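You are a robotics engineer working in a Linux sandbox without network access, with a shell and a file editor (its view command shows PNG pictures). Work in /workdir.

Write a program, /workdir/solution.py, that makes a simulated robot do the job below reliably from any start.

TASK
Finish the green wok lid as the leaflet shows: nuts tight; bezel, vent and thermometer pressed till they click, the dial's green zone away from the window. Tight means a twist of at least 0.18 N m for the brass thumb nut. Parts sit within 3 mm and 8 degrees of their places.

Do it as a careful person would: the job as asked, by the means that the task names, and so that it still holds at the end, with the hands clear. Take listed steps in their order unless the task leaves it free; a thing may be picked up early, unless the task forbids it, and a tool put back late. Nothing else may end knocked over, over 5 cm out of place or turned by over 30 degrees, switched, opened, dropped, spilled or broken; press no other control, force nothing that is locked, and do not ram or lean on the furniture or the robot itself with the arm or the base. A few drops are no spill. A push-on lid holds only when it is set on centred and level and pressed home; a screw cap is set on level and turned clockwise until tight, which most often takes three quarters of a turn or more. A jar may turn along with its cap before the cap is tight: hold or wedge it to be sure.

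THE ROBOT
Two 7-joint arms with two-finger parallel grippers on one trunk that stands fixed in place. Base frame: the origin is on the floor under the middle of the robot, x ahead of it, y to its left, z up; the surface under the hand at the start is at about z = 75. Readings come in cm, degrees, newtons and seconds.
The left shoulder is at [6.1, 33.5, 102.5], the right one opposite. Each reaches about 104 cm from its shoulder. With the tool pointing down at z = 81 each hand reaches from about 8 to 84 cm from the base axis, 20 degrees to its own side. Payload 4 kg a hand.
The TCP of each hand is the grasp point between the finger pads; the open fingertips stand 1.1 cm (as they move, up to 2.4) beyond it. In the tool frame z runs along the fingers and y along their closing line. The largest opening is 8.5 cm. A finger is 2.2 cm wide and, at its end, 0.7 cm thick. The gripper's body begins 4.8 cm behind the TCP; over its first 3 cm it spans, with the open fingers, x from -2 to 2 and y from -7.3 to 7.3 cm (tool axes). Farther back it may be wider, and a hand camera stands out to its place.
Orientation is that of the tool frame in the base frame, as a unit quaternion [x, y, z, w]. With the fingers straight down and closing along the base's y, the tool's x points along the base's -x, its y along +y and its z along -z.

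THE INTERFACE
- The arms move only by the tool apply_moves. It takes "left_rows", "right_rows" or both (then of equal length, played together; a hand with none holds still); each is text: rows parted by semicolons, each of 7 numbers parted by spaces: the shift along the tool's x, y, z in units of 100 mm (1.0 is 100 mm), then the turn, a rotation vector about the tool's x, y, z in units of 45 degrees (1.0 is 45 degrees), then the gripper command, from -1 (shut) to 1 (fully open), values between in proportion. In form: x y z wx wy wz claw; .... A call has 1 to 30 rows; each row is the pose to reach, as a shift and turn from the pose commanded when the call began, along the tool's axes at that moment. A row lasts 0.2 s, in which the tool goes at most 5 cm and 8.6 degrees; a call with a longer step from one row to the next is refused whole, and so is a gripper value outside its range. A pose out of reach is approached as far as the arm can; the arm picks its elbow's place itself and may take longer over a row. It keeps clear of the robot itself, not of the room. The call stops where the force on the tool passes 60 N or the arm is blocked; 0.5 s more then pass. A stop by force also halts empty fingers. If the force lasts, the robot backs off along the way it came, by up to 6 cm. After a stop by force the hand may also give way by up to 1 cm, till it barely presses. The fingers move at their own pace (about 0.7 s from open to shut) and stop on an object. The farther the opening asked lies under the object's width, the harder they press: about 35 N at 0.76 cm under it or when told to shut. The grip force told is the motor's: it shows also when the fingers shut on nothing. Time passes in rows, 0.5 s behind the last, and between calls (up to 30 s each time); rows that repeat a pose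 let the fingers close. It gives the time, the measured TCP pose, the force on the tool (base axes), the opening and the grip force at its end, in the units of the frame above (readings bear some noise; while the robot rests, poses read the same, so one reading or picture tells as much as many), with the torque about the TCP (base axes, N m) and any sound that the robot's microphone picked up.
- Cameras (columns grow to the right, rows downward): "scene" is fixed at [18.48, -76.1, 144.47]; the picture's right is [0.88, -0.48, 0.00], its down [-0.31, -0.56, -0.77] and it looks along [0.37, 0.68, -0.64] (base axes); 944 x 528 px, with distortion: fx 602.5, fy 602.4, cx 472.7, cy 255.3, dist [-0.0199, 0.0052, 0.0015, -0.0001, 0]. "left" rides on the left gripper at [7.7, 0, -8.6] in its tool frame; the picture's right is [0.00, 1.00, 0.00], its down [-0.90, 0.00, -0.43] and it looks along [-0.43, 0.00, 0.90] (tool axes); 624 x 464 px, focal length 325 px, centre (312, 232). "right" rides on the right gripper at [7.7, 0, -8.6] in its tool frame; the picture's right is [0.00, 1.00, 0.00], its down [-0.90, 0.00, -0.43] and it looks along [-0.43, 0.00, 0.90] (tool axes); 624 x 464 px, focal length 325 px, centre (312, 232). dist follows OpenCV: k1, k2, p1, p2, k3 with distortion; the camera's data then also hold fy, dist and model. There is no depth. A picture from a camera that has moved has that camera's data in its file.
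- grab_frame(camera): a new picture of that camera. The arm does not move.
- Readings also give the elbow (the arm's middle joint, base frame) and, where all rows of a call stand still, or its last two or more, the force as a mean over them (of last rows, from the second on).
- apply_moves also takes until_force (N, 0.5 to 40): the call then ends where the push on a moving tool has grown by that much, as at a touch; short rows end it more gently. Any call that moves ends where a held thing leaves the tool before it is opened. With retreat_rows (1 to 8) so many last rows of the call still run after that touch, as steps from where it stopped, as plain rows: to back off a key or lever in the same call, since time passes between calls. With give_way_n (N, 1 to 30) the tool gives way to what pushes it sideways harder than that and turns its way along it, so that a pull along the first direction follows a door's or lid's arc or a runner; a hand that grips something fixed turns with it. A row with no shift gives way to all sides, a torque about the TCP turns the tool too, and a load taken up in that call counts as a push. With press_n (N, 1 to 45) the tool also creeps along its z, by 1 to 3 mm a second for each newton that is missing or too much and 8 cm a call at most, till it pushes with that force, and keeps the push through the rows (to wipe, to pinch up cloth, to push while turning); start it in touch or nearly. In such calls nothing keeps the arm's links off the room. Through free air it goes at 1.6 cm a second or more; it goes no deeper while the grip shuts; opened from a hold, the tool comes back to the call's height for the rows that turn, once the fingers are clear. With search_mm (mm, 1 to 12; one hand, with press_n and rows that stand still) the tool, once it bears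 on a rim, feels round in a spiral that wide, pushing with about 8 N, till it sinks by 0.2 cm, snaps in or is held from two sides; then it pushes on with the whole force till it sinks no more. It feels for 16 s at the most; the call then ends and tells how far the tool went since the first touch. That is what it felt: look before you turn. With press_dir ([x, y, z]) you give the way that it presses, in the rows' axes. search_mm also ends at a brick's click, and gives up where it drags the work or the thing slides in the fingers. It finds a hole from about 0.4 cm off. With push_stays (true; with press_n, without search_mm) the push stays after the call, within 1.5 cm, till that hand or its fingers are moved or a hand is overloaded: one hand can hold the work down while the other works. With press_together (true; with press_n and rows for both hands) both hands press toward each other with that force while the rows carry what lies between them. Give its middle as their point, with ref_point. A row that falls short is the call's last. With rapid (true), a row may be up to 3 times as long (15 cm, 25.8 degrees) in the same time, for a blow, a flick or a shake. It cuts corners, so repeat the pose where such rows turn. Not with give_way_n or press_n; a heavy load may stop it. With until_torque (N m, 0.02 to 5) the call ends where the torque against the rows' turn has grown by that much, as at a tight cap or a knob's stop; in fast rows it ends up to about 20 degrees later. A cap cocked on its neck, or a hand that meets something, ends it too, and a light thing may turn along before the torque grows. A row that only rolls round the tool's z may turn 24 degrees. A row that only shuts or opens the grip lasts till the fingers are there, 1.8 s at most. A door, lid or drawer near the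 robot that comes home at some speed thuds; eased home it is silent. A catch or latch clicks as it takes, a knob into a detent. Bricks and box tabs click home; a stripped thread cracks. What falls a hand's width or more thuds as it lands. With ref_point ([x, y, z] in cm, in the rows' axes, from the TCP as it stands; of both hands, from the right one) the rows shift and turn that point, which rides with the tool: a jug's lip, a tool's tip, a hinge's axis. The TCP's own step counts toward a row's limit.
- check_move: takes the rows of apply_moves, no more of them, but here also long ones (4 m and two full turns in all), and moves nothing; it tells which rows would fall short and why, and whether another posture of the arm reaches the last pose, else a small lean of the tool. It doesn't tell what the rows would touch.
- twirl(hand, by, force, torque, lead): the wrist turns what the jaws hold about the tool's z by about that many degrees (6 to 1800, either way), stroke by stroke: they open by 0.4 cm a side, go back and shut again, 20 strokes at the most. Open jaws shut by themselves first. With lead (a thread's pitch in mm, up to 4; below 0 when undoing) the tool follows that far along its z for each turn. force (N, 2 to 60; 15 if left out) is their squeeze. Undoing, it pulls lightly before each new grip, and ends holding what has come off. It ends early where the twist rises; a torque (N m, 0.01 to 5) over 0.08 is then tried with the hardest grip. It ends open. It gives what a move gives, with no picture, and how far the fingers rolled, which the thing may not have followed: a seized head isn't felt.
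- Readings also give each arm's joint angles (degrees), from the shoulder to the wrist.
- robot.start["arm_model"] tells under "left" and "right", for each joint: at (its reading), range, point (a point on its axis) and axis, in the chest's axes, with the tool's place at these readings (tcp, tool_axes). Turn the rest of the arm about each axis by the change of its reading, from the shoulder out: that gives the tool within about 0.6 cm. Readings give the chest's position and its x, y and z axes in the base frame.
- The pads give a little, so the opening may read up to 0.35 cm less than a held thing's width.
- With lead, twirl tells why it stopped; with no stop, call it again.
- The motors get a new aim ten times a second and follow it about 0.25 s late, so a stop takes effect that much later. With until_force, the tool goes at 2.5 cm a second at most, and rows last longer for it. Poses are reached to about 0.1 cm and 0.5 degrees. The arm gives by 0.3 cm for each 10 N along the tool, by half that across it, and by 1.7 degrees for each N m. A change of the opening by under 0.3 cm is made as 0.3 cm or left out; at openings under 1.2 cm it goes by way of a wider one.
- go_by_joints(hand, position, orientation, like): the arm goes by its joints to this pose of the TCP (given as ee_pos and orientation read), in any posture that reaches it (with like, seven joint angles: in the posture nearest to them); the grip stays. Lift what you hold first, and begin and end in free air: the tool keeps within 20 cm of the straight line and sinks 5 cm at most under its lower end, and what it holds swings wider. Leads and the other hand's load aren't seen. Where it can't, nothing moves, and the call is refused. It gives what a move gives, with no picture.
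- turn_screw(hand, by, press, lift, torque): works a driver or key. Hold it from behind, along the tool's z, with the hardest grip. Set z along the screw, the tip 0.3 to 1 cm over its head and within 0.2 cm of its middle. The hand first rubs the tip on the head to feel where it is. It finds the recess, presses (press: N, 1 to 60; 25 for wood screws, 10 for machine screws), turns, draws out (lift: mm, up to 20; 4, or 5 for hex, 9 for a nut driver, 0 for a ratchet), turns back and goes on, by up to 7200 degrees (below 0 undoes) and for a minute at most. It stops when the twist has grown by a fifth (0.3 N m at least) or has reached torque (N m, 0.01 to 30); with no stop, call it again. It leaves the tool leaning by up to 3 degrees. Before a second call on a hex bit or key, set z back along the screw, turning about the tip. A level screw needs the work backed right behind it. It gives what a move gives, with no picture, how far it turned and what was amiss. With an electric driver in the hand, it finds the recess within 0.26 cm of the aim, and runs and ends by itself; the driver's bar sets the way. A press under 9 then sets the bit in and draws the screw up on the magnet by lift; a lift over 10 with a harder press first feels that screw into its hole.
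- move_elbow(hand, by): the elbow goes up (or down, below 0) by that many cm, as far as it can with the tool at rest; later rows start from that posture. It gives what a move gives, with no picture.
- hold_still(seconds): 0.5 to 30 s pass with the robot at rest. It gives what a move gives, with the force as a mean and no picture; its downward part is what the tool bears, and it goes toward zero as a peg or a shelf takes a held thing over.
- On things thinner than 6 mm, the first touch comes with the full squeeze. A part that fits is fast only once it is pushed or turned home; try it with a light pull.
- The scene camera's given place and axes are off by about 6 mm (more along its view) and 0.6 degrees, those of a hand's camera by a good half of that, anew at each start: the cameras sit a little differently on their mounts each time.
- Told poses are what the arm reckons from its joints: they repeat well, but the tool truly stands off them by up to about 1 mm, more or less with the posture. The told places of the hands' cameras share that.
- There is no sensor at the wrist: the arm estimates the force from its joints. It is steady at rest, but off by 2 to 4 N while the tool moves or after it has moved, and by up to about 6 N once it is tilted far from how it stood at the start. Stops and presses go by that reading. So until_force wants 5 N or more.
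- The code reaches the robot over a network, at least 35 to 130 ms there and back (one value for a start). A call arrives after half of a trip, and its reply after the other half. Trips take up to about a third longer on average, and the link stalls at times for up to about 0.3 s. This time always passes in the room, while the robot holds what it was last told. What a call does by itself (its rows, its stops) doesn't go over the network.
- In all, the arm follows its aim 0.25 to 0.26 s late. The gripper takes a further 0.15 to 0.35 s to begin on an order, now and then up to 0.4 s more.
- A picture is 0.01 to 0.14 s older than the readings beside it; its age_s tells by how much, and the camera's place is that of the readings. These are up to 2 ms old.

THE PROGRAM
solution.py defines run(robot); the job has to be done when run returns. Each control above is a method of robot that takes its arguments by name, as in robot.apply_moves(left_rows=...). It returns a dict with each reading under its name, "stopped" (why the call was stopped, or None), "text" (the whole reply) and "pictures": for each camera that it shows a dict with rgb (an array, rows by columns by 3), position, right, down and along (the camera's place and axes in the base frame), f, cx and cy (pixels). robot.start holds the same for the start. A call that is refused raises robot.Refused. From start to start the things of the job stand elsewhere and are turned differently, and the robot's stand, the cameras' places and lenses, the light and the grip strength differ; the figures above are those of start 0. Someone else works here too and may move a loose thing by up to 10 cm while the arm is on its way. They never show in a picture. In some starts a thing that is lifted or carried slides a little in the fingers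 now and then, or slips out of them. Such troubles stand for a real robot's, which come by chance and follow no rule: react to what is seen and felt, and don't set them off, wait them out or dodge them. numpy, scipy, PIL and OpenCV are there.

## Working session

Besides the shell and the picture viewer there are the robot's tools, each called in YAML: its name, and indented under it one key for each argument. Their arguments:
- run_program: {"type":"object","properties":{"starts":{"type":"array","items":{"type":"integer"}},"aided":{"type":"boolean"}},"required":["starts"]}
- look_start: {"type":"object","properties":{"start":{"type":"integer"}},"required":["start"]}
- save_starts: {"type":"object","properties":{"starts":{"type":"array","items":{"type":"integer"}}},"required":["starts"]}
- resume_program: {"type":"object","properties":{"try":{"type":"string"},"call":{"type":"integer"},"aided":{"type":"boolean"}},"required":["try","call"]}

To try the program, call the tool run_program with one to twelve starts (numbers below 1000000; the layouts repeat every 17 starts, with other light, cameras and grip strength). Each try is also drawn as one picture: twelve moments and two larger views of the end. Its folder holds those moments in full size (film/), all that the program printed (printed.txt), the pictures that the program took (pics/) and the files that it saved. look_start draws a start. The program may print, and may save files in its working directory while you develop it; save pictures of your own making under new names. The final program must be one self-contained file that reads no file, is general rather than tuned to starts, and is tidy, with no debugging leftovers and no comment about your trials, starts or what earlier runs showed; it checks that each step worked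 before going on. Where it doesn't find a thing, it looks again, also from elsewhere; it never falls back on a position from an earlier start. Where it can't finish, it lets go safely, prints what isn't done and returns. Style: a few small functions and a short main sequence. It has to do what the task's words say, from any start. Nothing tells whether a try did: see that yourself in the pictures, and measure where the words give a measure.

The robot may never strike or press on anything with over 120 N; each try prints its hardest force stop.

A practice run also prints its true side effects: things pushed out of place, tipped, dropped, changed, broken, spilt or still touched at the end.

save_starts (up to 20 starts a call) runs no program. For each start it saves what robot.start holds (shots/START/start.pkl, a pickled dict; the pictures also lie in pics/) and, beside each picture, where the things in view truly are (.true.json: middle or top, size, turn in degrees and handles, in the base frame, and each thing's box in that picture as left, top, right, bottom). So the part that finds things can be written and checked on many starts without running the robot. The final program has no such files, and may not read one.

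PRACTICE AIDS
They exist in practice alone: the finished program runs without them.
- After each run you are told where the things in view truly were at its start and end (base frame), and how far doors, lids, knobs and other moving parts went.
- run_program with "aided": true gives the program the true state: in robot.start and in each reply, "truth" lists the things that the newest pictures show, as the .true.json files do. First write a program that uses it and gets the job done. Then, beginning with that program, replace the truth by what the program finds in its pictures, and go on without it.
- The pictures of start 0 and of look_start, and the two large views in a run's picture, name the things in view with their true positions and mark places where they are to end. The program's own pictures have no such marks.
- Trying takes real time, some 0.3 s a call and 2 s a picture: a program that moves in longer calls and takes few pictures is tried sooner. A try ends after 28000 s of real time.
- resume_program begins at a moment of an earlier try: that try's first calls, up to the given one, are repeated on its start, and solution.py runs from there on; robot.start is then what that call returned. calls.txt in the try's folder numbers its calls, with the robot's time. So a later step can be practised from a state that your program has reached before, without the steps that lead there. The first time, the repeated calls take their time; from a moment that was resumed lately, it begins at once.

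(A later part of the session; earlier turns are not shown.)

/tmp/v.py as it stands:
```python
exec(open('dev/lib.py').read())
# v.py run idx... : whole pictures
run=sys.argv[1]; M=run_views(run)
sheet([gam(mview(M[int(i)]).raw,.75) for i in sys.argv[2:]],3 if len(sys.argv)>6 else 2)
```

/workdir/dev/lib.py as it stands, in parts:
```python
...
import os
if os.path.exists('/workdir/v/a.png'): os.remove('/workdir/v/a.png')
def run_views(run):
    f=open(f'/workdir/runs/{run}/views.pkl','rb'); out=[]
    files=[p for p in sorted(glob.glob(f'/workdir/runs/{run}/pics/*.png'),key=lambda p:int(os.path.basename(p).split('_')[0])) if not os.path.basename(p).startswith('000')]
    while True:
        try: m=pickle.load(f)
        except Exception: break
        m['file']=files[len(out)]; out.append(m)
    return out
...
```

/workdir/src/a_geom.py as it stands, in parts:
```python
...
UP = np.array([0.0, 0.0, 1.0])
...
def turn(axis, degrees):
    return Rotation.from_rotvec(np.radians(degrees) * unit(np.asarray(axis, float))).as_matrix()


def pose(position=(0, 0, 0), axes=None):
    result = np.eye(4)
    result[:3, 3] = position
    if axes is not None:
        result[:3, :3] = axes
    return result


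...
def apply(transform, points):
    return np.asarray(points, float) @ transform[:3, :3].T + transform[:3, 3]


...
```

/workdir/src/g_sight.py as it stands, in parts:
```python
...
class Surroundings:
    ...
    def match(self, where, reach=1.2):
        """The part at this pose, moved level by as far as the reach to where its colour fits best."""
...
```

```bash
cd /workdir; for s in 1 6 7 8 12 13 14 16; do echo "== $s"; awk '/fetch nut/{f=1} f' runs/011_start$s/log.txt | grep -E "after lower|twirl|in place" | sed -E "s/ q \[[^]]*\]//; s/hand=//; s/by=720 force=15 torque=0.25 lead=1.0//; s/(left|right) joints allow a turn about the tool's z of: \[[^]]*\]//; s/\[\{'name.*//; s/ +/ /g" | cut -c1-260; done; cat runs/011_start1/printed.txt | tail -20
```

```text
== 1
after lower: left 0.64 lateral [-0.01 -0.07]
 #274 t507 twirl right [60.34 -4.51 88.33] F [ 1. -0. -1.] Tz -0.11 w0.00/29 | the grip shut on nothing fingers rolled: 210.0 strokes: 2 stopped: the grip shut on nothing
in place? met 0.15 colour -0.02 [-0. -0.12 0.01] ax[ 0.73 11.56] h-0.0 45 [0.11 0.07 0.09 0.09 0.09 0.07 0.1 0.11]
in place? met 0.14 colour -0.02 [-0. -0.01 1.22] ax[6.98 6.82] h-0.4 45 [0.09 0.07 0.09 0.09 0.09 0.1 0.13 0.11]
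after lower: left 0.48 lateral [-0.05 0.1 ]
 #313 t641 twirl right [60.21 -4.86 88.29] F [ 0. -1. -1.] Tz -0.04 w3.79/0 | fingers rolled: 720.0 strokes: 5
 #314 t701 twirl right [60.19 -4.78 88.14] F [ 1. 0. -0.] Tz -0.07 w3.79/0 | fingers rolled: 720.0 strokes: 5
 #315 t761 twirl right [60.16 -4.73 87.97] F [ 1. -1. -1.] Tz -0.20 w3.79/0 | fingers rolled: 720.0 strokes: 5
 #316 t773 twirl right [60.15 -4.73 87.98] F [ 2. -0. -2.] Tz -0.11 w3.79/0 | the twist at the wrist rose to the torque asked for fingers rolled: 12.0 strokes: 2 stopped: the twist at the wrist rose to the torque asked for
in place? met 0.69 colour 0.71 [-0. -0.01 -0.01] ax[0.6 0.68] h-0.0 5 [0.69 0.66 0.26 0.27 0.26]
in place? met 0.13 colour -0.01 [ 0.15 -0.01 -0.09] ax[-10.59 -0.18] h-0.0 45 [0.12 0.06 0.08 0.07 0.04 0.09 0.1 0.13]
== 6
after lower: left 0.68 lateral [-0.04 0.06]
 #280 t567 twirl right [55.85 2.58 88.34] F [-2. -2. -1.] Tz 0.06 w3.89/0 | fingers rolled: 720.0 strokes: 6
 #281 t628 twirl right [55.86 2.6 88.17] F [-2. -2. -1.] Tz 0.11 w3.89/0 | fingers rolled: 720.0 strokes: 6
 #282 t688 twirl right [55.9 2.55 87.99] F [-2. -1. -2.] Tz -0.02 w3.89/0 | fingers rolled: 720.0 strokes: 6
 #283 t714 twirl right [55.91 2.57 87.92] F [-3. -0. -1.] Tz 0.08 w3.77/0 | the twist at the wrist rose to the torque asked for fingers rolled: 92.0 strokes: 3 stopped: the twist at the wrist rose to the torque asked for
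in place? met 0.74 colour 0.71 [-0.01 0.06 -0.01] ax[0.15 0.75] h-0.0 5 [0.74 0.71 0.24 0.27 0.27]
after lower: left 0.49 lateral [-0.03 0.02]
 #299 t796 twirl right [45.62 1.29 88.26] F [-1. -1. -0.] Tz 0.07 w3.89/0 | fingers rolled: 720.0 strokes: 6
 #300 t855 twirl right [45.6 1.36 88.11] F [-4. -2. -2.] Tz 0.04 w3.79/0 | fingers rolled: 720.0 strokes: 6
 #301 t915 twirl right [45.51 1.4 87.99] F [-0. -1. -2.] Tz 0.09 w3.79/0 | fingers rolled: 720.0 strokes: 6
 #302 t927 twirl right [45.52 1.42 88. ] F [-1. -1. -1.] Tz -0.04 w3.79/0 | the twist at the wrist rose to the torque asked for fingers rolled: 2.0 strokes: 2 stopped: the twist at the wrist rose to the torque asked for
in place? met 0.77 colour 0.84 [ 0. -0.03 -0.06] ax[0.24 0.23] h-0.0 5 [0.77 0.74 0.25 0.29 0.25]
== 7
after lower: left 0.48 lateral [-0.02 0.01]
 #404 t812 twirl right [49.25 -4.28 87.71] F [ 1. -0. -0.] Tz -0.09 w3.84/0 | fingers rolled: 720.0 strokes: 5
 #405 t872 twirl right [49.21 -4.28 87.51] F [-1. -1. -0.] Tz -0.10 w3.77/0 | fingers rolled: 720.0 strokes: 5
 #406 t932 twirl right [49.17 -4.36 87.36] F [ 0. -1. -1.] Tz -0.15 w3.77/0 | fingers rolled: 720.0 strokes: 5
 #407 t945 twirl right [49.2 -4.38 87.34] F [0. 2. 1.] Tz -0.27 w3.77/0 | the twist at the wrist rose to the torque asked for fingers rolled: 11.0 strokes: 2 stopped: the twist at the wrist rose to the torque asked for
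in place? met 0.64 colour 0.63 [0.03 0.01 0.05] ax[-1.36 0.96] h0.0 5 [0.64 0.61 0.27 0.24 0.17]
after lower: left 0.47 lateral [-0.01 -0.09]
 #445 t1054 twirl right [49.17 6.06 88.26] F [ 1. -0. 0.] Tz -0.22 w3.89/0 | fingers rolled: 720.0 strokes: 5
 #446 t1113 twirl right [49.16 6.09 88.09] F [-0. -0. 0.] Tz -0.13 w3.79/0 | fingers rolled: 720.0 strokes: 5
 #447 t1175 twirl right [49.08 6.02 87.94] F [-0. 1. -2.] Tz -0.02 w3.79/0 | fingers rolled: 720.0 strokes: 5
 #448 t1187 twirl right [49.07 6.05 87.95] F [ 1. 1. -0.] Tz 0.01 w3.79/0 | the twist at the wrist rose to the torque asked for fingers rolled: 2.0 strokes: 2 stopped: the twist at the wrist rose to the torque asked for
in place? met 0.67 colour 0.69 [ 0.01 -0.01 -0. ] ax[0.02 0.78] h0.0 5 [0.67 0.62 0.27 0.24 0.21]
== 8
after lower: left 0.38 lateral [-0.06 -0. ]
 #305 t682 twirl left [60.62 -5.79 87.95] F [ 0. -1. 1.] Tz -0.10 w3.76/0 | fingers rolled: 720.0 strokes: 6
 #306 t742 twirl left [60.55 -5.68 87.67] F [ 2. -1. -0.] Tz -0.11 w3.76/0 | fingers rolled: 720.0 strokes: 6
 #307 t820 twirl left [60.51 -5.6 87.51] F [-0. -0. 0.] Tz -0.09 w3.76/0 | the twist at the wrist rose to the torque asked for fingers rolled: 681.0 strokes: 8 stopped: the twist at the wrist rose to the torque asked for
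in place? met 0.73 colour 0.78 [ 0. -0. -0.02] ax[0.22 0.32] h-0.0 5 [0.73 0.44 0.23 0.29 0.2 ]
in place? met 0.72 colour 0.78 [ 0. -0. -0.01] ax[0.26 0.25] h-0.0 5 [0.72 0.46 0.23 0.29 0.2 ]
after lower: left 0.60 lateral [-0.02 -0.09]
 #369 t992 twirl right [ 60.72 -15.82 88.61] F [1. 1. 0.] Tz 0.02 w3.80/0 | fingers rolled: 720.0 strokes: 5
 #370 t1052 twirl right [ 60.66 -15.81 88.37] F [ 2. -0. -0.] Tz 0.01 w3.80/0 | fingers rolled: 720.0 strokes: 5
 #371 t1111 twirl right [ 60.66 -15.73 88.17] F [0. 1. 0.] Tz 0.04 w3.80/0 | fingers rolled: 720.0 strokes: 5
 #372 t1148 twirl right [ 60.65 -15.73 88.12] F [1. 0. 0.] Tz -0.02 w3.80/0 | the twist at the wrist rose to the torque asked for fingers rolled: 243.0 strokes: 4 stopped: the twist at the wrist rose to the torque asked for
in place? met 0.74 colour 0.85 [ 0. -0.02 -0.07] ax[1.52 0.07] h-0.0 5 [0.74 0.71 0.25 0.32 0.24]
== 12
after lower: left 0.55 lateral [0.01 0.01]
 #334 t710 twirl right [59.34 5.95 88.37] F [-0. 1. 0.] Tz -0.03 w3.81/0 | fingers rolled: 720.0 strokes: 6
 #335 t760 twirl right [59.43 5.91 88.16] F [-0. -1. -0.] Tz -0.02 w3.81/0 | fingers rolled: 720.0 strokes: 5
 #336 t820 twirl right [59.4 5.85 87.99] F [-1. 1. 0.] Tz 0.04 w3.81/0 | fingers rolled: 720.0 strokes: 5
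 #337 t844 twirl right [59.38 5.85 88. ] F [ 0. 0. -0.] Tz 0.08 w3.77/0 | the twist at the wrist rose to the torque asked for fingers rolled: 27.0 strokes: 2 stopped: the twist at the wrist rose to the torque asked for
in place? met 0.77 colour 0.69 [ 0.02 -0.01 -0.08] ax[-0.79 -0.72] h-0.0 5 [0.77 0.73 0.3 0.28 0.27]
after lower: left 0.48 lateral [0.01 0.06]
 #359 t942 twirl left [69.73 5.66 87.92] F [ 0. -0. 1.] Tz -0.02 w3.77/0 | fingers rolled: 720.0 strokes: 5
 #360 t1002 twirl left [69.75 5.65 87.66] F [-0. 0. 2.] Tz 0.12 w3.77/0 | fingers rolled: 720.0 strokes: 5
 #361 t1063 twirl left [69.58 5.68 87.46] F [-1. -0. 1.] Tz 0.02 w3.77/0 | fingers rolled: 720.0 strokes: 5
 #362 t1076 twirl left [69.62 5.65 87.47] F [ 0. -1. 1.] Tz 0.01 w3.77/0 | the twist at the wrist rose to the torque asked for fingers rolled: 12.0 strokes: 2 stopped: the twist at the wrist rose to the torque asked for
in place? met 0.68 colour 0.70 [0. 0.01 0.01] ax[0.59 0.71] h-0.0 5 [0.68 0.59 0.26 0.24 0.24]
== 13
after lower: left 0.73 lateral [ 0.03 -0.01]
 #269 t536 twirl right [60.16 -0.7 88.57] F [-0. -1. -1.] Tz 0.13 w3.77/0 | fingers rolled: 720.0 strokes: 5
 #270 t595 twirl right [60.14 -0.74 88.42] F [ 0. -1. 0.] Tz 0.06 w3.89/0 | fingers rolled: 720.0 strokes: 5
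 #271 t653 twirl right [60.1 -0.65 88.29] F [-0. -0. -0.] Tz 0.09 w3.89/0 | fingers rolled: 720.0 strokes: 5
 #272 t681 twirl right [60.08 -0.6 88.26] F [-0. -2. -0.] Tz -0.03 w3.89/0 | the twist at the wrist rose to the torque asked for fingers rolled: 180.0 strokes: 3 stopped: the twist at the wrist rose to the torque asked for
in place? met 0.66 colour 0.65 [ 0.02 -0.01 -0.02] ax[ 0.55 -0.24] h0.0 5 [0.66 0.62 0.26 0.27 0.26]
after lower: left 0.70 lateral [0. 0.03]
 #288 t759 twirl right [ 60.33 -11.18 88.43] F [ 0. -1. 0.] Tz 0.03 w3.81/0 | fingers rolled: 720.0 strokes: 6
 #289 t819 twirl right [ 60.36 -11.32 88.32] F [ 0. -1. -0.] Tz -0.08 w3.81/0 | fingers rolled: 720.0 strokes: 6
 #290 t880 twirl right [ 60.41 -11.42 88.25] F [-1. -3. -1.] Tz -0.06 w3.81/0 | fingers rolled: 720.0 strokes: 6
 #291 t904 twirl right [ 60.34 -11.43 88.23] F [ 0. -2. -0.] Tz -0.04 w3.81/0 | the twist at the wrist rose to the torque asked for fingers rolled: 103.0 strokes: 4 stopped: the twist at the wrist rose to the torque asked for
in place? met 0.58 colour 0.70 [ 0.1 -0.03 0.02] ax[ 3.95 -0.09] h0.0 5 [0.58 0.51 0.16 0.12 0.14]
== 14
after lower: left 0.71 lateral [-0.03 -0.02]
 #302 t683 twirl right [65.54 -0.87 88.27] F [1. 1. 0.] Tz -0.13 w3.78/0 | fingers rolled: 720.0 strokes: 6
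 #303 t744 twirl right [65.47 -0.86 88.19] F [-1. -1. 1.] Tz 0.08 w3.78/0 | fingers rolled: 720.0 strokes: 6
 #304 t805 twirl right [65.44 -0.82 87.95] F [ 1. -1. 1.] Tz 0.04 w3.74/0 | fingers rolled: 720.0 strokes: 6
 #305 t832 twirl right [65.34 -0.84 87.96] F [ 0. -1. 1.] Tz -0.18 w3.78/0 | the twist at the wrist rose to the torque asked for fingers rolled: 173.0 strokes: 4 stopped: the twist at the wrist rose to the torque asked for
in place? met 0.77 colour 0.84 [-0. -0.03 -0.01] ax[ 0.12 -0.87] h0.0 5 [0.77 0.76 0.21 0.21 0.23]
after lower: left 0.46 lateral [0.02 0.04]
 #360 t994 twirl right [ 65.58 -11.26 87.89] F [ 1. -2. 1.] Tz -0.03 w3.74/0 | fingers rolled: 720.0 strokes: 6
 #361 t1054 twirl right [ 65.54 -11.35 87.66] F [-1. -0. 2.] Tz -0.14 w3.74/0 | fingers rolled: 720.0 strokes: 6
 #362 t1115 twirl right [ 65.32 -11.37 87.53] F [-0. -1. -0.] Tz -0.06 w3.74/0 | fingers rolled: 720.0 strokes: 6
 #363 t1127 twirl right [ 65.32 -11.37 87.54] F [ 1. -1. 2.] Tz -0.03 w3.74/0 | the twist at the wrist rose to the torque asked for fingers rolled: 11.0 strokes: 2 stopped: the twist at the wrist rose to the torque asked for
in place? met 0.71 colour 0.69 [-0.01 -0.03 -0.07] ax[-0.29 0.38] h-0.0 5 [0.71 0.68 0.2 0.27 0.21]
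== 16
after lower: left 0.43 lateral [0.1 0.04]
 #253 t520 twirl left [61.75 3.64 88.19] F [-0. -2. 0.] Tz 0.09 w3.78/0 | fingers rolled: 720.0 strokes: 6
 #254 t581 twirl left [61.77 3.64 87.93] F [ 0. -2. 2.] Tz 0.08 w3.78/0 | fingers rolled: 720.0 strokes: 6
 #255 t642 twirl left [61.75 3.63 87.7 ] F [ 0. -1. 2.] Tz -0.09 w3.78/0 | fingers rolled: 720.0 strokes: 6
 #256 t655 twirl left [61.75 3.64 87.72] F [ 0. -0. 1.] Tz -0.02 w3.78/0 | the twist at the wrist rose to the torque asked for fingers rolled: 2.0 strokes: 2 stopped: the twist at the wrist rose to the torque asked for
in place? met 0.58 colour 0.77 [0.01 0.04 0.02] ax[ 0.65 -0.23] h-0.0 5 [0.58 0.56 0.2 0.17 0.16]
after lower: left 0.51 lateral [-0.05 0.03]
 #291 t779 twirl right [60.7 -6.77 88.39] F [-1. 1. -0.] Tz 0.04 w3.86/0 | fingers rolled: 720.0 strokes: 6
 #292 t830 twirl right [60.7 -6.76 88.17] F [-0. 1. -2.] Tz 0.15 w3.86/0 | fingers rolled: 720.0 strokes: 5
 #293 t890 twirl right [60.58 -6.83 88.03] F [-0. 0. -1.] Tz 0.24 w3.86/0 | fingers rolled: 720.0 strokes: 5
 #294 t912 twirl right [60.55 -6.83 88.03] F [-1. 1. -0.] Tz 0.18 w3.86/0 | the twist at the wrist rose to the torque asked for fingers rolled: 12.0 strokes: 2 stopped: the twist at the wrist rose to the torque asked for
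in place? met 0.76 colour 0.82 [-0. -0. -0.05] ax[ 0.41 -0.58] h0.0 5 [0.76 0.74 0.23 0.29 0.27]
nut: the nut is not on its place
nut: the nut cannot be taken
nut: the fingers did not get the nut
nut: the nut cannot be taken
nut: the nut cannot be taken
Not done: nut
```

```bash
cd /workdir; cat > /tmp/u1.py <<'E'
exec(open('dev/lib.py').read())
import re
for s in (1,6,7,8,12,13,14,16):
    run=f'011_start{s}'; M=run_views(run); L=open(f'runs/{run}/log.txt').read().split('\n')
    for i,m in enumerate(M):
        if m['load'] and m['load'][0]=='nut' and not (i+1<len(M) and M[i+1]['load']):
            T=m['truth']; T=T['things'] if isinstance(T,dict) else T
            lid=[t for t in T if t['name']=='green wok lid'][0]; nuts=[t for t in T if t['name']=='brass thumb nut']
            est=m['tool']@m['load'][1]
            n=min(nuts,key=lambda t:np.linalg.norm(np.array(t['centre'])-est[:3,3]))
            j=[k for k,l in enumerate(L) if l.endswith(' v%d'%i)][0]
            W=pose([*lid['centre'][:2],75],turn(UP,lid['yaw'])); st=min((apply(W,[x,0,11]) for x in(-5.2,5.2)),key=lambda p:np.linalg.norm(p-est[:3,3]))
            pos=[np.array(re.search(r'\[([^]]*)\] F',l).group(1).split(),float) for l in L[j:j+8] if 'until_force' in l][0]
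            left=[l for l in L[j:j+9] if 'after lower' in l][0]
            c=np.array(n['centre'])+pos-m['tool'][:3,3]
            print(s,i,'true nut - stud',(c-st)[:2].round(2),'bottom over seat %.2f'%(c[2]-.6-85),'tilt',n['tilt'],left, n['size'])
E
python3 /tmp/u1.py
```

```text
1 76 true nut - stud [0.1  0.04] bottom over seat 0.86 tilt 1 after lower: left 0.64 lateral [-0.01 -0.07] [2.6, 2.5, 1.3]
1 91 true nut - stud [0.05 0.  ] bottom over seat 0.65 tilt 1 after lower: left 0.48 lateral [-0.05  0.1 ] [2.6, 2.5, 1.3]
6 79 true nut - stud [0.07 0.07] bottom over seat 0.85 tilt 1 after lower: left 0.68 lateral [-0.04  0.06] [2.6, 2.5, 1.3]
6 84 true nut - stud [ 0.1  -0.04] bottom over seat 0.67 tilt 1 after lower: left 0.49 lateral [-0.03  0.02] [2.6, 2.5, 1.3]
7 133 true nut - stud [-0.    0.14] bottom over seat 0.64 tilt 1 after lower: left 0.48 lateral [-0.02  0.01] [2.6, 2.5, 1.3]Traceback (most recent call last):
  File "/tmp/u1.py", line 14, in <module>
    left=[l for l in L[j:j+9] if 'after lower' in l][0]
         ~~~~~~~~~~~~~~~~~~~~~~~~~~~~~~~~~~~~~~~~~~~^^^
IndexError: list index out of range
```

```bash
cd /workdir; sed -i "s/left=\[l for l in L\[j:j+9\] if 'after lower' in l\]\[0\]/left=([l for l in L[j:j+12] if 'after lower' in l]+[''])[0]/; s/for l in L\[j:j+8\] if 'until_force' in l\]\[0\]/for l in L[j:j+10] if 'until_force' in l][0]/" /tmp/u1.py; python3 /tmp/u1.py 2>&1 | tail -14;  ./lgx 011_start6 "felt 4.20" 32 16 150 | grep -v "look"
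```

```text
7 144 true nut - stud [0.01 0.06] bottom over seat 0.63 tilt 1 after lower: left 0.47 lateral [-0.01 -0.09] [2.6, 2.5, 1.3]
8 90 true nut - stud [-0.17 -0.07] bottom over seat 0.62 tilt 2 after lower: left 0.38 lateral [-0.06 -0.  ] [2.6, 2.5, 1.3]
8 114 true nut - stud [0.02 0.09] bottom over seat 0.87 tilt 1 after lower: left 0.60 lateral [-0.02 -0.09] [2.6, 2.5, 1.3]
12 98 true nut - stud [-17.36   3.75] bottom over seat -9.96 tilt 1  [2.6, 2.5, 1.3]
12 102 true nut - stud [-0.03  0.05] bottom over seat 0.63 tilt 1 after lower: left 0.55 lateral [0.01 0.01] [2.6, 2.5, 1.3]
12 109 true nut - stud [-0.11 -0.11] bottom over seat 0.60 tilt 1 after lower: left 0.48 lateral [0.01 0.06] [2.6, 2.5, 1.3]
13 77 true nut - stud [0.   0.21] bottom over seat 0.92 tilt 0 after lower: left 0.73 lateral [ 0.03 -0.01] [2.6, 2.5, 1.3]
13 82 true nut - stud [ 0.05 -0.12] bottom over seat 0.84 tilt 1 after lower: left 0.70 lateral [0.   0.03] [2.6, 2.5, 1.3]
14 93 true nut - stud [ 0.16 -0.02] bottom over seat 0.82 tilt 0 after lower: left 0.71 lateral [-0.03 -0.02] [2.6, 2.5, 1.3]
14 106 true nut - stud [-20.46  10.84] bottom over seat -9.95 tilt 3  [2.6, 2.5, 1.3]
14 112 true nut - stud [ 0.13 -0.05] bottom over seat 0.67 tilt 0 after lower: left 0.46 lateral [0.02 0.04] [2.6, 2.5, 1.3]
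16 72 true nut - stud [ 0.05 -0.06] bottom over seat 0.70 tilt 2 after lower: left 0.43 lateral [0.1  0.04] [2.6, 2.5, 1.3]
16 76 true nut - stud [-20.06   6.34] bottom over seat -9.90 tilt 3  [2.6, 2.5, 1.3]
16 82 true nut - stud [ 0.1  -0.02] bottom over seat 0.70 tilt 1 after lower: left 0.51 lateral [-0.05  0.03] [2.6, 2.5, 1.3]
===== fetch shield right cost 7.8 from [ 75.9 -21.45 76.19] ax[-0. 0.] h89.9 held [-0. 0. 2.32] ax[-0. 0.] h180.0 leans 0 0
 #168 t322 right=16 [ 61.81 -10.86 90.45] F [-1. -1. -1.] w4.39/0 | 
 #169 t326 right=16 [ 75.84 -21.5 83.02] F [-1. -2. -2.] w4.39/0 | 
sighted 1.71 [-0.07 -0.06 -0. ] [ 75.83 -21.51 76.19] ax[-0. 0.01] h89.9
 #171 t328 right=4 [ 75.86 -21.54 80.48] F [-2. -2. 0.] w4.39/0 | 
 #172 t330 right=7 until_force=7 [ 75.83 -21.55 78.47] F [-0. -1. -0.] w4.39/0 | 
 #173 t331 right=1 [ 75.83 -21.55 78.47] F [ 0. -1. 0.] w3.41/30 | 
 #174 t333 right=3 [ 75.85 -21.58 82.4 ] F [-2. -2. -2.] w3.41/30 | 
held shield met 0.62 best 0 0.46 moved [ 0.01 -0. 0.03] [-0.11 0.18 -0.14] w 3.41
route seat cost 6.8 drop 0.49 lean 0
 #176 t337 right=18 [50.87 -0.97 91.69] F [ 0. 0. -2.] w3.41/29 | 
held shield met 0.70 best 0 0.67 moved [-0.02 -0. 0.09] [-0.02 -0.88 0.1 ] w 3.41
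lid met 0.65 [50.54 1.98 75.01] ax[-0.23 -0.03] h-173.8
 #178 t339 right=5 [50.49 1.96 89.75] F [-1. -1. -0.] w3.41/30 | 
held shield met 0.74 best 0 0.57 moved [ 0.01 -0. -0.01] [ 0.38 0.18 -0.02] w 3.41
 #180 t340 right=3 [50.6 1.97 88.86] F [-2. 0. -1.] w3.41/30 | 
 #181 t343 right=20 until_force=7 [50.61 2. 86.73] F [-1. -0. -1.] w3.41/30 | TOUCH
after lower: left 4.04 lateral [0.07 0.01]
 #182 t344 right=1 [50.61 2. 86.72] F [-2. -1. -1.] w4.44/0 | 
 #183 t345 right=2 [50.61 2. 90.07] F [-2. -2. -1.] w4.44/0 | 
lid met 0.56 [50.52 1.98 75. ] ax[-0.26 0.03] h-173.7
in place? met 0.70 colour 0.95 [-0.11 -0.03 3.99] ax[-1.7 0.09] h-0.1 21 [0.09 0.09 0.09 0.09 0.07 0.07 0.08 0.08]
 #185 t348 right=4 [50.45 1.99 89.95] F [-1. -2. -1.] w1.25/0 | 
 #186 t349 right=4 [50.41 1.99 87.48] F [-1. -1. -0.] w1.25/0 | 
 #187 t350 right=3 [50.59 2.03 87.51] F [-1. -1. -1.] w1.25/0 | 
 #188 t352 right=3 [50.49 1.89 87.48] F [-2. -1. -1.] w1.25/0 | 
 #189 t354 right=30 until_force=10.67 [50.5 1.95 87.19] F [-2. -2. 1.] w1.25/0 | TOUCH
felt 4.20
 #190 t355 right=3 [50.45 1.95 91.17] F [-1. 1. -2.] w1.25/0 | 
lid met 0.63 [50.51 1.97 74.98] ax[-0.19 -0.04] h-173.8
in place? met 0.61 colour 0.92 [-0.1 -0.04 3.96] ax[-1.67 -0.54] h-0.0 21 [0.12 0.12 0.13 0.13 0.13 0.13 0.11 0.09]
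 #192 t357 right=4 [50.44 1.94 89.98] F [-1. -0. -0.] w1.25/0 | 
 #193 t358 right=4 [50.53 1.99 87.38] F [-1. -0. -2.] w1.25/0 | 
 #194 t360 right=29 until_force=14.0 [50.51 1.99 87.18] F [ 0. -1. -1.] w1.25/0 | TOUCH
felt 4.20
 #195 t361 right=3 [50.49 1.95 91.17] F [ 0. -2. -0.] w1.25/0 | 
lid met 0.62 [50.48 1.93 74.94] ax[-0.2 0.06] h-173.7
in place? met 0.66 colour 0.90 [-0.11 -0.03 3.97] ax[-1.77 -0.42] h-0.1 21 [0.11 0.11 0.11 0.11 0.11 0.1 0.09 0.11]
===== fetch shield right cost 6.2 from [50.55 1.98 84.21] ax[1.51 0.67] h-173.8 held [0.56 0. 1.92] ax[ 9.95 -0. ] h180.0 leans 8 10
 #197 t364 right=5 [49.76 1.89 90.55] F [-1. -1. -1.] w4.44/0 | 
sighted 1.57 [0.09 0.02 0.02] [50.64 2. 84.23] ax[1.55 0.67] h-173.9
```

```bash
cd /workdir; cat > /tmp/u2.py <<'E'
import re,glob,collections,sys
D=collections.defaultdict(list)
for f in sorted(glob.glob(f'runs/{sys.argv[1]}_start*/log.txt')):
    s=f.split('start')[1].split('/')[0]; cur=None
    for l in open(f):
        m=re.match(r'===== fetch (\w+)',l)
        if m: name=m.group(1)
        m=re.match(r'route (\w+) cost \S+ drop (\S+) lean (\S+)',l)
        if m: cur=[s+':'+('' if m.group(1)=='seat' else m.group(1))+('d'+m.group(2)[:3] if float(m.group(2))>0.05 else '')]; D[name].append(cur)
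        m=re.match(r'after (\w+): left (\S+)( True)?',l)
        if m: cur.append(m.group(1)[0].upper()+m.group(2)+('!' if m.group(3) else ''))
        m=re.match(r'felt (\S+)',l)
        if m: cur.append('F'+m.group(1))
for k,v in D.items(): print(k,' | '.join(' '.join(c) for c in v)); print()
E
python3 /tmp/u2.py 011
```

```text
seal 0:d0.7 L0.71 | 1:d0.8 L0.77 | 12:d0.7 L0.75 | 13:d0.7 L0.72 | 14:d0.6 L0.56 | 16:d0.6 L0.47 | 3:d0.5 L0.63 | 4:d0.7 L0.61 F0.06 | 6:d0.7 L0.71 | 7:d0.7 L0.55 F0.01 | 8:d0.6 L0.66 | 9:d0.7 L0.54

pane 0:d0.1 L0.07 | 1:d0.1 L-0.02 | 12:d0.1 L0.18 | 13:d0.1 L0.21 | 14:d0.1 | 14: L-0.09 | 16:d0.1 L0.10 | 3:d0.3 L0.20 | 4:d0.1 L0.13 | 6:d0.1 L0.07 | 7:d0.1 L0.14 | 8: L0.05 | 9:d0.1 L0.08

bezel 0: L0.01 P-0.21 F0.08 | 1: L0.09 P-0.23 F0.03 | 12: L0.25 P-0.25 F0.06 | 13: L-0.01 P-0.24 F0.07 | 14: L0.11 P-0.12! | 16: L-0.04 P-0.24! | 3: L0.02 P-0.23 F0.07 | 4: L-0.02 P-0.28 F0.09 | 6: L0.50 S0.08 P-0.07 F0.06 | 7:d0.0 L-0.00 P-0.03 F0.05 | 8: | 8: L0.02 P-0.19 F0.07 | 9: L0.00 P-0.07 F0.07

thermometer 0: L0.89 P-0.17 F0.04 | 1: L0.89 P-0.20 F0.08 | 12: L1.29 P0.07! | 13: L1.14 P-0.10! | 14: L1.22 P-0.07! | 16: L1.22 P0.02! | 3: L0.81 P-0.24 | 4: L1.17 P0.50 | 6: L0.80 P0.00! | 7: L0.81 P0.02! | 8: L0.75 P-0.31! | 9: L0.78 P0.01!

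grommet 0: L0.08 P-0.18 | 1: L0.29 P-0.21 F0.11 | 12: L-0.03 P-0.22! | 13:table | 13: L-0.02 P-0.18 | 14: L0.04 P-0.09! | 16: L0.28 P-0.24! | 6: L0.02 P-0.09! | 7: L0.08 P-0.27! | 8: L0.37 S-0.17 P-0.42 F0.13 | 9: L0.03 P-0.18!

valve 1: | 1:d0.1 L0.82 S0.16 P0.12! | 12: L-0.14 P-0.26! | 13: L0.38 S-0.26 P-0.43! | 14:d0.1 L0.87 S0.47 L0.43 P0.17! | 16: L0.31 P0.28 F-0.04 | 6: L0.00 P-0.14! | 7: L-0.09 P-0.23! | 8: L0.31 P0.28 F-0.14 | 9: L0.37 S-0.19 P-0.34!

washer 1: L6.09 S-0.21 | 1: L-0.03 | 12: L5.91 S-0.30 | 12: L6.10 S-0.43 | 12: L6.05 S-0.19 | 13: L5.99 S-0.47 | 13: L4.63 | 14: L-0.11 | 14: L6.18 S-0.16 | 16: L6.06 S-0.34 | 16: L6.17 S-0.22 | 6: L6.19 S-0.27 | 6: L6.23 S-0.18 | 7: L-0.03 | 7: L6.15 S-0.19 | 8: L6.12 S-0.32 | 8: L6.02 S-0.26 | 9: L6.12 S-0.18 | 9: L5.84

shield 1:d0.3 L0.18 | 12:d0.5 L0.32 | 13:d0.5 L0.28 | 14:d0.4 L3.71 | 16:d0.4 L0.53 | 6:d0.4 L4.04 F4.20 F4.20 | 6:d1.3 L4.10 | 7:d0.3 L0.12 | 8:d0.4 L0.28

post 1: L4.80 S-0.42 | 1: L3.01 | 12: L-0.15 | 12: L2.75 | 13: L4.76 | 13: L4.82 S-0.36 | 14: L4.84 S-0.32 | 14: L2.00 | 16: L-0.20 | 16: L-0.14 | 6: L-0.14 | 6: L4.94 S-0.30 | 7: | 7: L-0.09 | 7: L-0.16 | 8: L4.85 S-0.50 | 8: L4.93 S-0.34

bar 1: L-0.01 F0.03 | 12: L1.01 F1.07 | 13: L0.01 | 14: L-0.02 | 16: L-0.08 | 6: L-0.02 | 7: L-0.02 | 8: L-0.07

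nut 1: L0.64 | 1: L0.48 | 12: | 12:table | 12: L0.55 | 12: L0.48 | 13: L0.73 | 13: L0.70 | 14: L0.71 | 14:table | 14: L0.46 | 16: L0.43 | 16:table | 16: L0.51 | 6: L0.68 | 6: L0.49 | 7: L0.48 | 7: | 7:table | 7: L0.47 | 8: L0.38 | 8: L0.60
```

```bash
cd /workdir; grep -E "survey lid|SETBACK|DONE" runs/011_start7/log.txt | cut -c1-150; ./lgx 011_start7 "did not get the shield" 12 1 150 | grep -v look; head -40 runs/011_start3/log.txt | grep -vE "#" | cut -c1-130
```

```text
survey lid 0.56 [49.14  0.83 75.  ] ax[0.01 0.  ] h91.6 board 0.63 [65.09 29.55 75.  ] ax[-0.01  0.01] h0.1
DONE seal
SETBACK pane the pane has left the fingers
survey lid 0.59 [49.15  0.86 75.01] ax[0.01 0.  ] h92.0 board 0.47 [65.15 29.55 74.99] ax[-0.   -0.01] h0.2
DONE pane
DONE bezel
DONE thermometer
DONE grommet
DONE valve
DONE washer
DONE washer
SETBACK shield the fingers did not get the shield
survey lid 0.23 [49.64  1.3  75.01] ax[ 0.02 -0.01] h97.5 board 0.63 [65.14 29.55 75.01] ax[-0.01  0.01] h0.3
SETBACK shield the lid is not made out
survey lid 0.21 [49.93  0.5  75.  ] ax[0.   0.01] h89.6 board 0.65 [65.15 29.55 75.  ] ax[-0.01  0.01] h0.2
SETBACK shield the lid is not made out
survey lid 0.53 [49.23  0.84 74.99] ax[-0.   -0.01] h91.8 board 0.55 [65.16 29.59 74.99] ax[-0. -0.] h0.1
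DONE shield
SETBACK post the post has left the fingers
survey lid 0.19 [49.65  1.27 75.  ] ax[ 0. -0.] h88.9 board 0.64 [65.15 29.59 75.  ] ax[-0.    0.01] h0.2
SETBACK post the lid is not made out
survey lid 0.63 [49.21  0.86 74.99] ax[ 0.01 -0.02] h91.7 board 0.67 [65.08 29.57 75.  ] ax[-0.01  0.01] h0.2
DONE post
DONE post
DONE bar
DONE nut
DONE nut
lid met 0.58 [49.17 0.8 74.91] ax[ 0.18 -0.21] h91.6
in place? met 0.77 colour 0.96 [-0.03 0.01 -0.1 ] ax[0.61 0.62] h-0.0 24 [0.77 0.71 0.35 0.36 0.25 0.16 0.14 0.16]
DONE washer
===== fetch shield right cost 7.3 from [ 75.29 -21.37 76.18] ax[-0. 0.01] h88.7 held [0. 0. 2.32] ax[ 0. -0.] h-0.0 leans 0 0
 #217 t429 right=16 [ 75.25 -21.27 82.95] F [-0. -0. 0.] w4.39/0 | 
sighted 1.72 [-0.02 -0.06 -0.02] [ 75.27 -21.43 76.16] ax[-0. -0.04] h88.5
 #219 t431 right=4 [ 75.27 -21.46 80.47] F [-2. 0. 1.] w4.39/0 | 
 #220 t432 right=7 until_force=7 [ 75.27 -21.47 78.48] F [-1. 1. 3.] w4.39/0 | 
 #221 t434 right=1 [ 75.35 -21.44 78.79] F [-0. 1. -1.] w2.59/0 | stopped in row 1 (right hand): the held thing left the tool; the commanded p
 #222 t435 right=1 [ 75.35 -21.43 78.78] F [-0. 1. -1.] w4.39/0 | 
SETBACK shield the fingers did not get the shield
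 #223 t440 right=22 [ 43.84 -53.62 97.87] F [-0. 0. 1.] w4.39/0 | 
survey lid 0.52 [69.57 -7.6  75.02] ax[ 0.02 -0.  ] h-89.4 board 0.51 [70.3  19.45 75.  ] ax[-0.  0.] h-0.2
    nut 1.78 [ 63.36 -49.25  75.  ] ax[-0. -0.] h-0.0 sure 
    shield 1.69 [ 80.79 -31.31  76.18] ax[-0. -0.] h90.0 sure 
    bar 1.67 [ 75.2  -34.88  74.98] ax[-0.01 -0.03] h96.6 sure 
    nut 1.63 [ 69.15 -29.3   75.  ] ax[ 0. -0.] h0.0 sure 
    washer 1.58 [ 62.4  -36.46  74.99] ax[-0. -0.] h-0.0 sure 
    post 1.52 [ 49.51 -17.35  75.  ] ax[-0.01 -0.01] h-0.0 sure 
    post 1.50 [ 48.63 -25.24  75.  ] ax[-0. -0.] h-0.0 sure 
    pane 1.46 [70.98 23.21 76.79] ax[-0. -0.] h-0.0 sure 
    thermometer 1.43 [43.28  3.38 75.03] ax[-0.01  0.01] h-149.3 sure 
    grommet 1.43 [79.36 30.96 74.99] ax[0. 0.] h-0.0 sure 
    washer 1.37 [50.45 -2.04 75.02] ax[-0. -0.] h-0.0 sure 
    bezel 1.35 [61.45 31.5  74.97] ax[-0.    0.03] h0.0 sure 
    valve 1.30 [72.76 15.8  76.09] ax[0. 0.] h-0.0  
    post 0.94 [68.36 51.07 77.8 ] ax[ 0. -0.] h0.0  x
    grommet 0.92 [ 48.67 -25.25  76.5 ] ax[0. 0.] h-0.0  x
    grommet 0.90 [ 49.62 -17.35  76.49] ax[-0.  0.] h0.0  x
    grommet 0.89 [68.16 51.72 75.  ] ax[0. 0.] h-0.0  x
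    nut 0.87 [68.18 58.79 75.  ] ax[0. 0.] h0.0  x
    thermometer 0.85 [ 80.83 -36.52  78.61] ax[0.   0.01] h-36.0  x
    post 0.85 [79.53 30.9  75.  ] ax[-0.01 -0.  ] h-0.0  x
```

```bash
cd /workdir; ./lgx 011_start8 "lid is not where" 8 1 150 | grep -v look; ./lgx 011_start8 "did not get the nut" 14 1 150 | grep -v look;  ./lgx 011_start12 "lid is not where" 8 1 150 | grep -v look; ./lgx 011_start12 "felt 1.07" 14 8 150 | grep -v look
```

```text
 #304 t623 left=6 until_force=7 [60.72 -5.93 88.05] F [-0. -2. 2.] w2.56/36 | TOUCH
after lower: left 0.38 lateral [-0.06 -0. ]
 #305 t682 twirl hand=left by=720 force=15 torque=0.25 lead=1.0 [60.62 -5.79 87.95] F [ 0. -1. 1.] w3.76/0 | fingers rolled: 720.0 strokes: 6
 #306 t742 twirl hand=left by=720 force=15 torque=0.25 lead=1.0 [60.55 -5.68 87.67] F [ 2. -1. -0.] w3.76/0 | fingers rolled: 720.0 strokes: 
 #307 t820 twirl hand=left by=720 force=15 torque=0.25 lead=1.0 [60.51 -5.6 87.51] F [-0. -0. 0.] w3.76/0 | the twist at the wrist rose to th
 #308 t821 left=3 [60.52 -5.68 91.87] F [ 1. -0. -0.] w3.76/0 | 
lid met 0.24 [ 60.72 -10.82 75.13] ax[-0.1 -0.26] h-89.9
SETBACK nut the lid is not where it was
 #310 t826 left=19 [44.06 53.64 97.97] F [ 2. -2. 2.] w3.76/0 | 
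 #326 t849 right=11 [ 64.97 -44.07 101.02] F [1. 1. 0.] w8.51/0 | 
survey lid 0.57 [ 60.61 -10.53 75. ] ax[-0.02 -0. ] h-89.3 board 0.55 [60.28 14.61 75. ] ax[-0.01 0. ] h-0.0
 nut 1.38 [ 46.34 -40.19 74.99] ax[ 0.01 -0. ] h0.0 sure 
 nut 1.20 [60.8 -4.64 86. ] ax[-0. -0.01] h-0.0 sure 
===== fetch nut right cost 0.5 from [60.8 -4.64 86. ] ax[-0. -0.01] h-0.0 held [ 0. -0. 2.53] ax[0. 0.] h10.0 leans 0 0
 #328 t865 right=14 [60.67 -4.62 93.01] F [ 1. -0. 2.] w3.56/0 | 
sighted 1.18 [ 0.2 -0.59 -0. ] [61. -5.23 85.99] ax[-0.01 -0. ] h-0.0
 #330 t867 right=4 [61.04 -5.21 90.51] F [1. 0. 1.] w3.56/0 | 
 #331 t869 right=7 until_force=7 [61.08 -5.24 88.48] F [ 0. -0. 2.] w3.56/0 | 
 #332 t870 right=1 [61.16 -5.33 88.78] F [ 0. -2. 5.] w1.73/0 | 
 #333 t872 right=1 [61.14 -5.3 88.78] F [ 0. -1. 0.] w3.60/0 | 
SETBACK nut the fingers did not get the nut
 #334 t876 right=17 [ 43.6 -53.36 97.8 ] F [1. 1. 0.] w3.60/0 | 
 #188 t391 right=24 until_force=7 [69.41 3.84 88.75] F [-0. -0. -1.] w2.29/20 | TOUCH
after lower: left 6.10 lateral [ 0.02 -0.03]
 #189 t405 right=5 press_n=10 search_mm=3 [69.9 3.54 82.22] F [ 0. -0. 0.] w2.29/20 | stopped in row 5 (right hand): it sank and bears again, 
after search: left -0.43 lateral [ 0.51 -0.33]
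 #190 t406 right=1 [69.89 3.54 82.21] F [ 0. -0. -0.] w3.59/0 | 
 #191 t407 right=2 [69.94 3.51 86.02] F [ 0. -1. -2.] w3.59/0 | 
lid met 0.18 [64.29 5.13 75.16] ax[-0.15 -0.47] h-1.6
SETBACK washer the lid is not where it was
 #193 t412 right=20 [ 43.95 -53.51 98.01] F [ 0. 0. -1.] w3.59/0 | 
 #290 t586 right=5 [64.21 5.86 90.36] F [-0. -1. -0.] w2.81/37 | 
held bar met 0.59 best 0 0.47 moved [-0. -0. 0.02] [ 0.13 -0.34 0.04] w 2.81
 #292 t588 right=3 [64.19 5.91 89.43] F [1. 0. 1.] w2.81/37 | 
 #293 t590 right=11 until_force=7 [64.16 5.97 87.42] F [-1. -1. -0.] w2.81/36 | TOUCH
after lower: left 1.01 lateral [-0.03 0.08]
 #294 t592 right=1 [64.17 5.97 87.42] F [-0. -1. -1.] w3.81/0 | 
 #295 t593 right=3 [64.2 5.89 92.01] F [ 1. -0. -1.] w3.81/0 | 
lid met 0.70 [64.52 5.85 74.9 ] ax[ 0.02 -0.03] h-0.4
in place? met 0.77 colour 0.89 [-0. 0.06 1.03] ax[-0.18 2.02] h0.0 10 [0.42 0.53 0.76 0.77 0.77 0.57 0.46 0.36]
 #297 t595 right=5 [63.43 5.19 91.34] F [1. 0. 0.] w1.18/0 | 
 #298 t596 right=4 [64.53 5.81 88.83] F [ 0. 0. -0.] w1.18/0 | 
 #299 t600 right=29 until_force=10.67 [64.49 5.81 88.36] F [ 0. 0. -1.] w1.18/0 | TOUCH
felt 1.07
 #300 t601 right=3 [63.17 4.98 92.28] F [-0. 1. -0.] w1.18/0 | 
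lid met 0.70 [64.53 5.88 74.88] ax[ 0.01 -0.08] h-0.4
in place? met 0.81 colour 0.91 [-0.01 -0.03 -0.02] ax[-0.35 -2.1 ] h0.0 10 [0.81 0.8 0.6 0.41 0.37 0.35 0.31 0.25]
DONE bar
===== fetch nut right cost 0.5 from [ 73.48 -34.31 75. ] ax[-0. 0.] h0.0 held [0. 0. 2.88] ax[ 0. -0.] h20.0 leans 0 0
 #302 t606 right=16 [ 73.51 -34.37 82.52] F [-1. -0. 1.] w3.59/0 | 
```

```bash
cd /workdir; ./lgx 011_start9 "washer is not on its place" 3 400 130 | grep -E "survey|washer|scrut|look" | tr '\n' ';' | sed 's/ #[0-9]* look / /g' | cut -c1-2500; tail -5 runs/011_start9/printed.txt
```

```text
 right v48;SETBACK washer the washer is not on its place; left v49; left v50; left v51; left v52; right v53; right v54; right v55; right v56;survey lid 0.63 [62.51 -6.38 75.01] ax[-0. 0.01] h-94.2 board 0.65 [60.27 19.51 75. ] ax[-0.01 -0. ] h0.0; washer 1.00 [ 64.88 -11.17 80.7 ] ax[0. 0.] h-0.0 ; right v57; right v58; right v59; right v60;scrutinised washer 0.54 [ 65.37 -11.68 80.96] ax[-56.44 9.9 ] h-100.0 tilt 90 False;SETBACK washer the washer is not where it seemed to be; left v61; left v62; left v63; left v64; right v65; right v66; right v67; right v68;survey lid 0.62 [62.49 -6.39 75. ] ax[ 0.02 -0. ] h-94.4 board 0.69 [60.26 19.54 75. ] ax[-0.01 -0. ] h0.1; washer 1.04 [ 65.07 -11.49 80.07] ax[-24.27 -14.07] h-3.5 ; right v69; right v70; right v71; right v72;scrutinised washer 0.65 [ 65.39 -11.53 80.33] ax[-24.77 -14.02] h-3.5 tilt 30 False;SETBACK washer the washer is not where it seemed to be; left v73; left v74; left v75; left v76; right v77; right v78; right v79; right v80;survey lid 0.63 [62.48 -6.41 75.01] ax[ 0.01 -0. ] h-94.3 board 0.65 [60.27 19.52 75. ] ax[-0.01 -0. ] h0.0; right v81; right v82;SETBACK washer the washer is not to be seen;
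washer: the washer is not on its place
washer: the washer is not where it seemed to be
washer: the washer is not where it seemed to be
washer: the washer is not to be seen
Not done: washer, shield, post, post, bar, nut, nut
```

```bash
cd /workdir; python3 /tmp/v.py 011_start9 48 57 59 60 ; python3 - <<'E'
exec(open('dev/lib.py').read().replace("os.remove('/workdir/v/a.png')","pass"))
M=run_views('011_start9')
T=M[60]['truth']; T=T['things'] if isinstance(T,dict) else T
print([ (t['centre'],t['tilt'],t['yaw']) for t in T if 'washer' in t['name']])
E
```

```text
[([62.9, -1.1, 79.9], 0, 76.0), ([64.8, -11.5, 79.9], 180, -174.0)]
```

View /workdir/v/a.png

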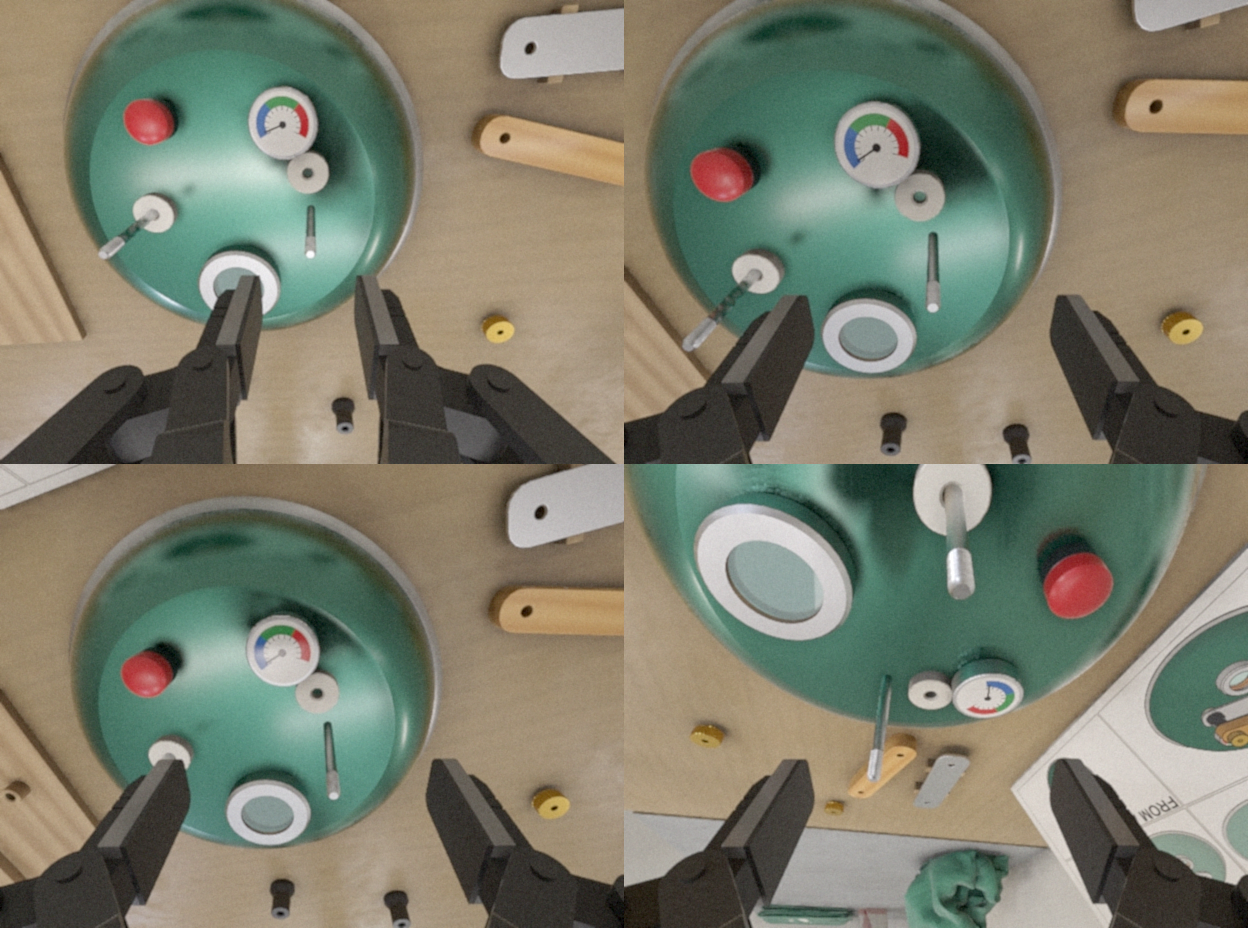

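```bash
cd /workdir; python3 - <<'E'
exec(open('dev/lib.py').read())
for s in (3,0,1,4,6):
    M=run_views(f'011_start{s}')
    for m in M[:8]:
        T=m['truth']; T=T['things'] if isinstance(T,dict) else T
        v=[ (t['centre'],t['tilt']) for t in T if 'valve' in t['name']]
        if v: print(s,v); break
E
for s in 3 0 1 4 6; do grep -m1 "survey" runs/011_start$s/log.txt | sed 's/.*board//'; grep -m1 "    valve" runs/011_start$s/log.txt; grep -m1 "scrutinised valve" runs/011_start$s/log.txt; done
```

```text
3 [([72.8, 15.9, 76.8], 0)]
0 [([60.6, 7.8, 76.0], 180)]
1 [([66.9, 14.8, 76.8], 0)]
4 [([58.0, 34.0, 76.0], 0)]
6 [([77.5, 3.8, 76.0], 0)]
 0.51 [70.3  19.45 75.  ] ax[-0.  0.] h-0.2
    valve 1.30 [72.76 15.8  76.09] ax[0. 0.] h-0.0  
 0.67 [65.22 19.57 75.  ] ax[-0.01 -0.01] h0.0
    valve 1.44 [60.54  7.83 76.98] ax[-0. -0.] h-0.0 sure 
 0.57 [60.27 14.52 75.  ] ax[-0.01  0.  ] h-0.1
    valve 1.48 [66.87 14.77 75.79] ax[ 0. -0.] h0.0 sure 
 0.57 [65.2  24.55 74.99] ax[-0. -0.] h-0.1
    valve 1.58 [57.86 34.05 74.99] ax[0.   0.01] h-0.0 sure 
 0.64 [65.44 29.48 75.01] ax[-0.01  0.  ] h-0.1
    valve 1.58 [77.57  3.76 75.  ] ax[-0.  0.] h0.0 sure 
```

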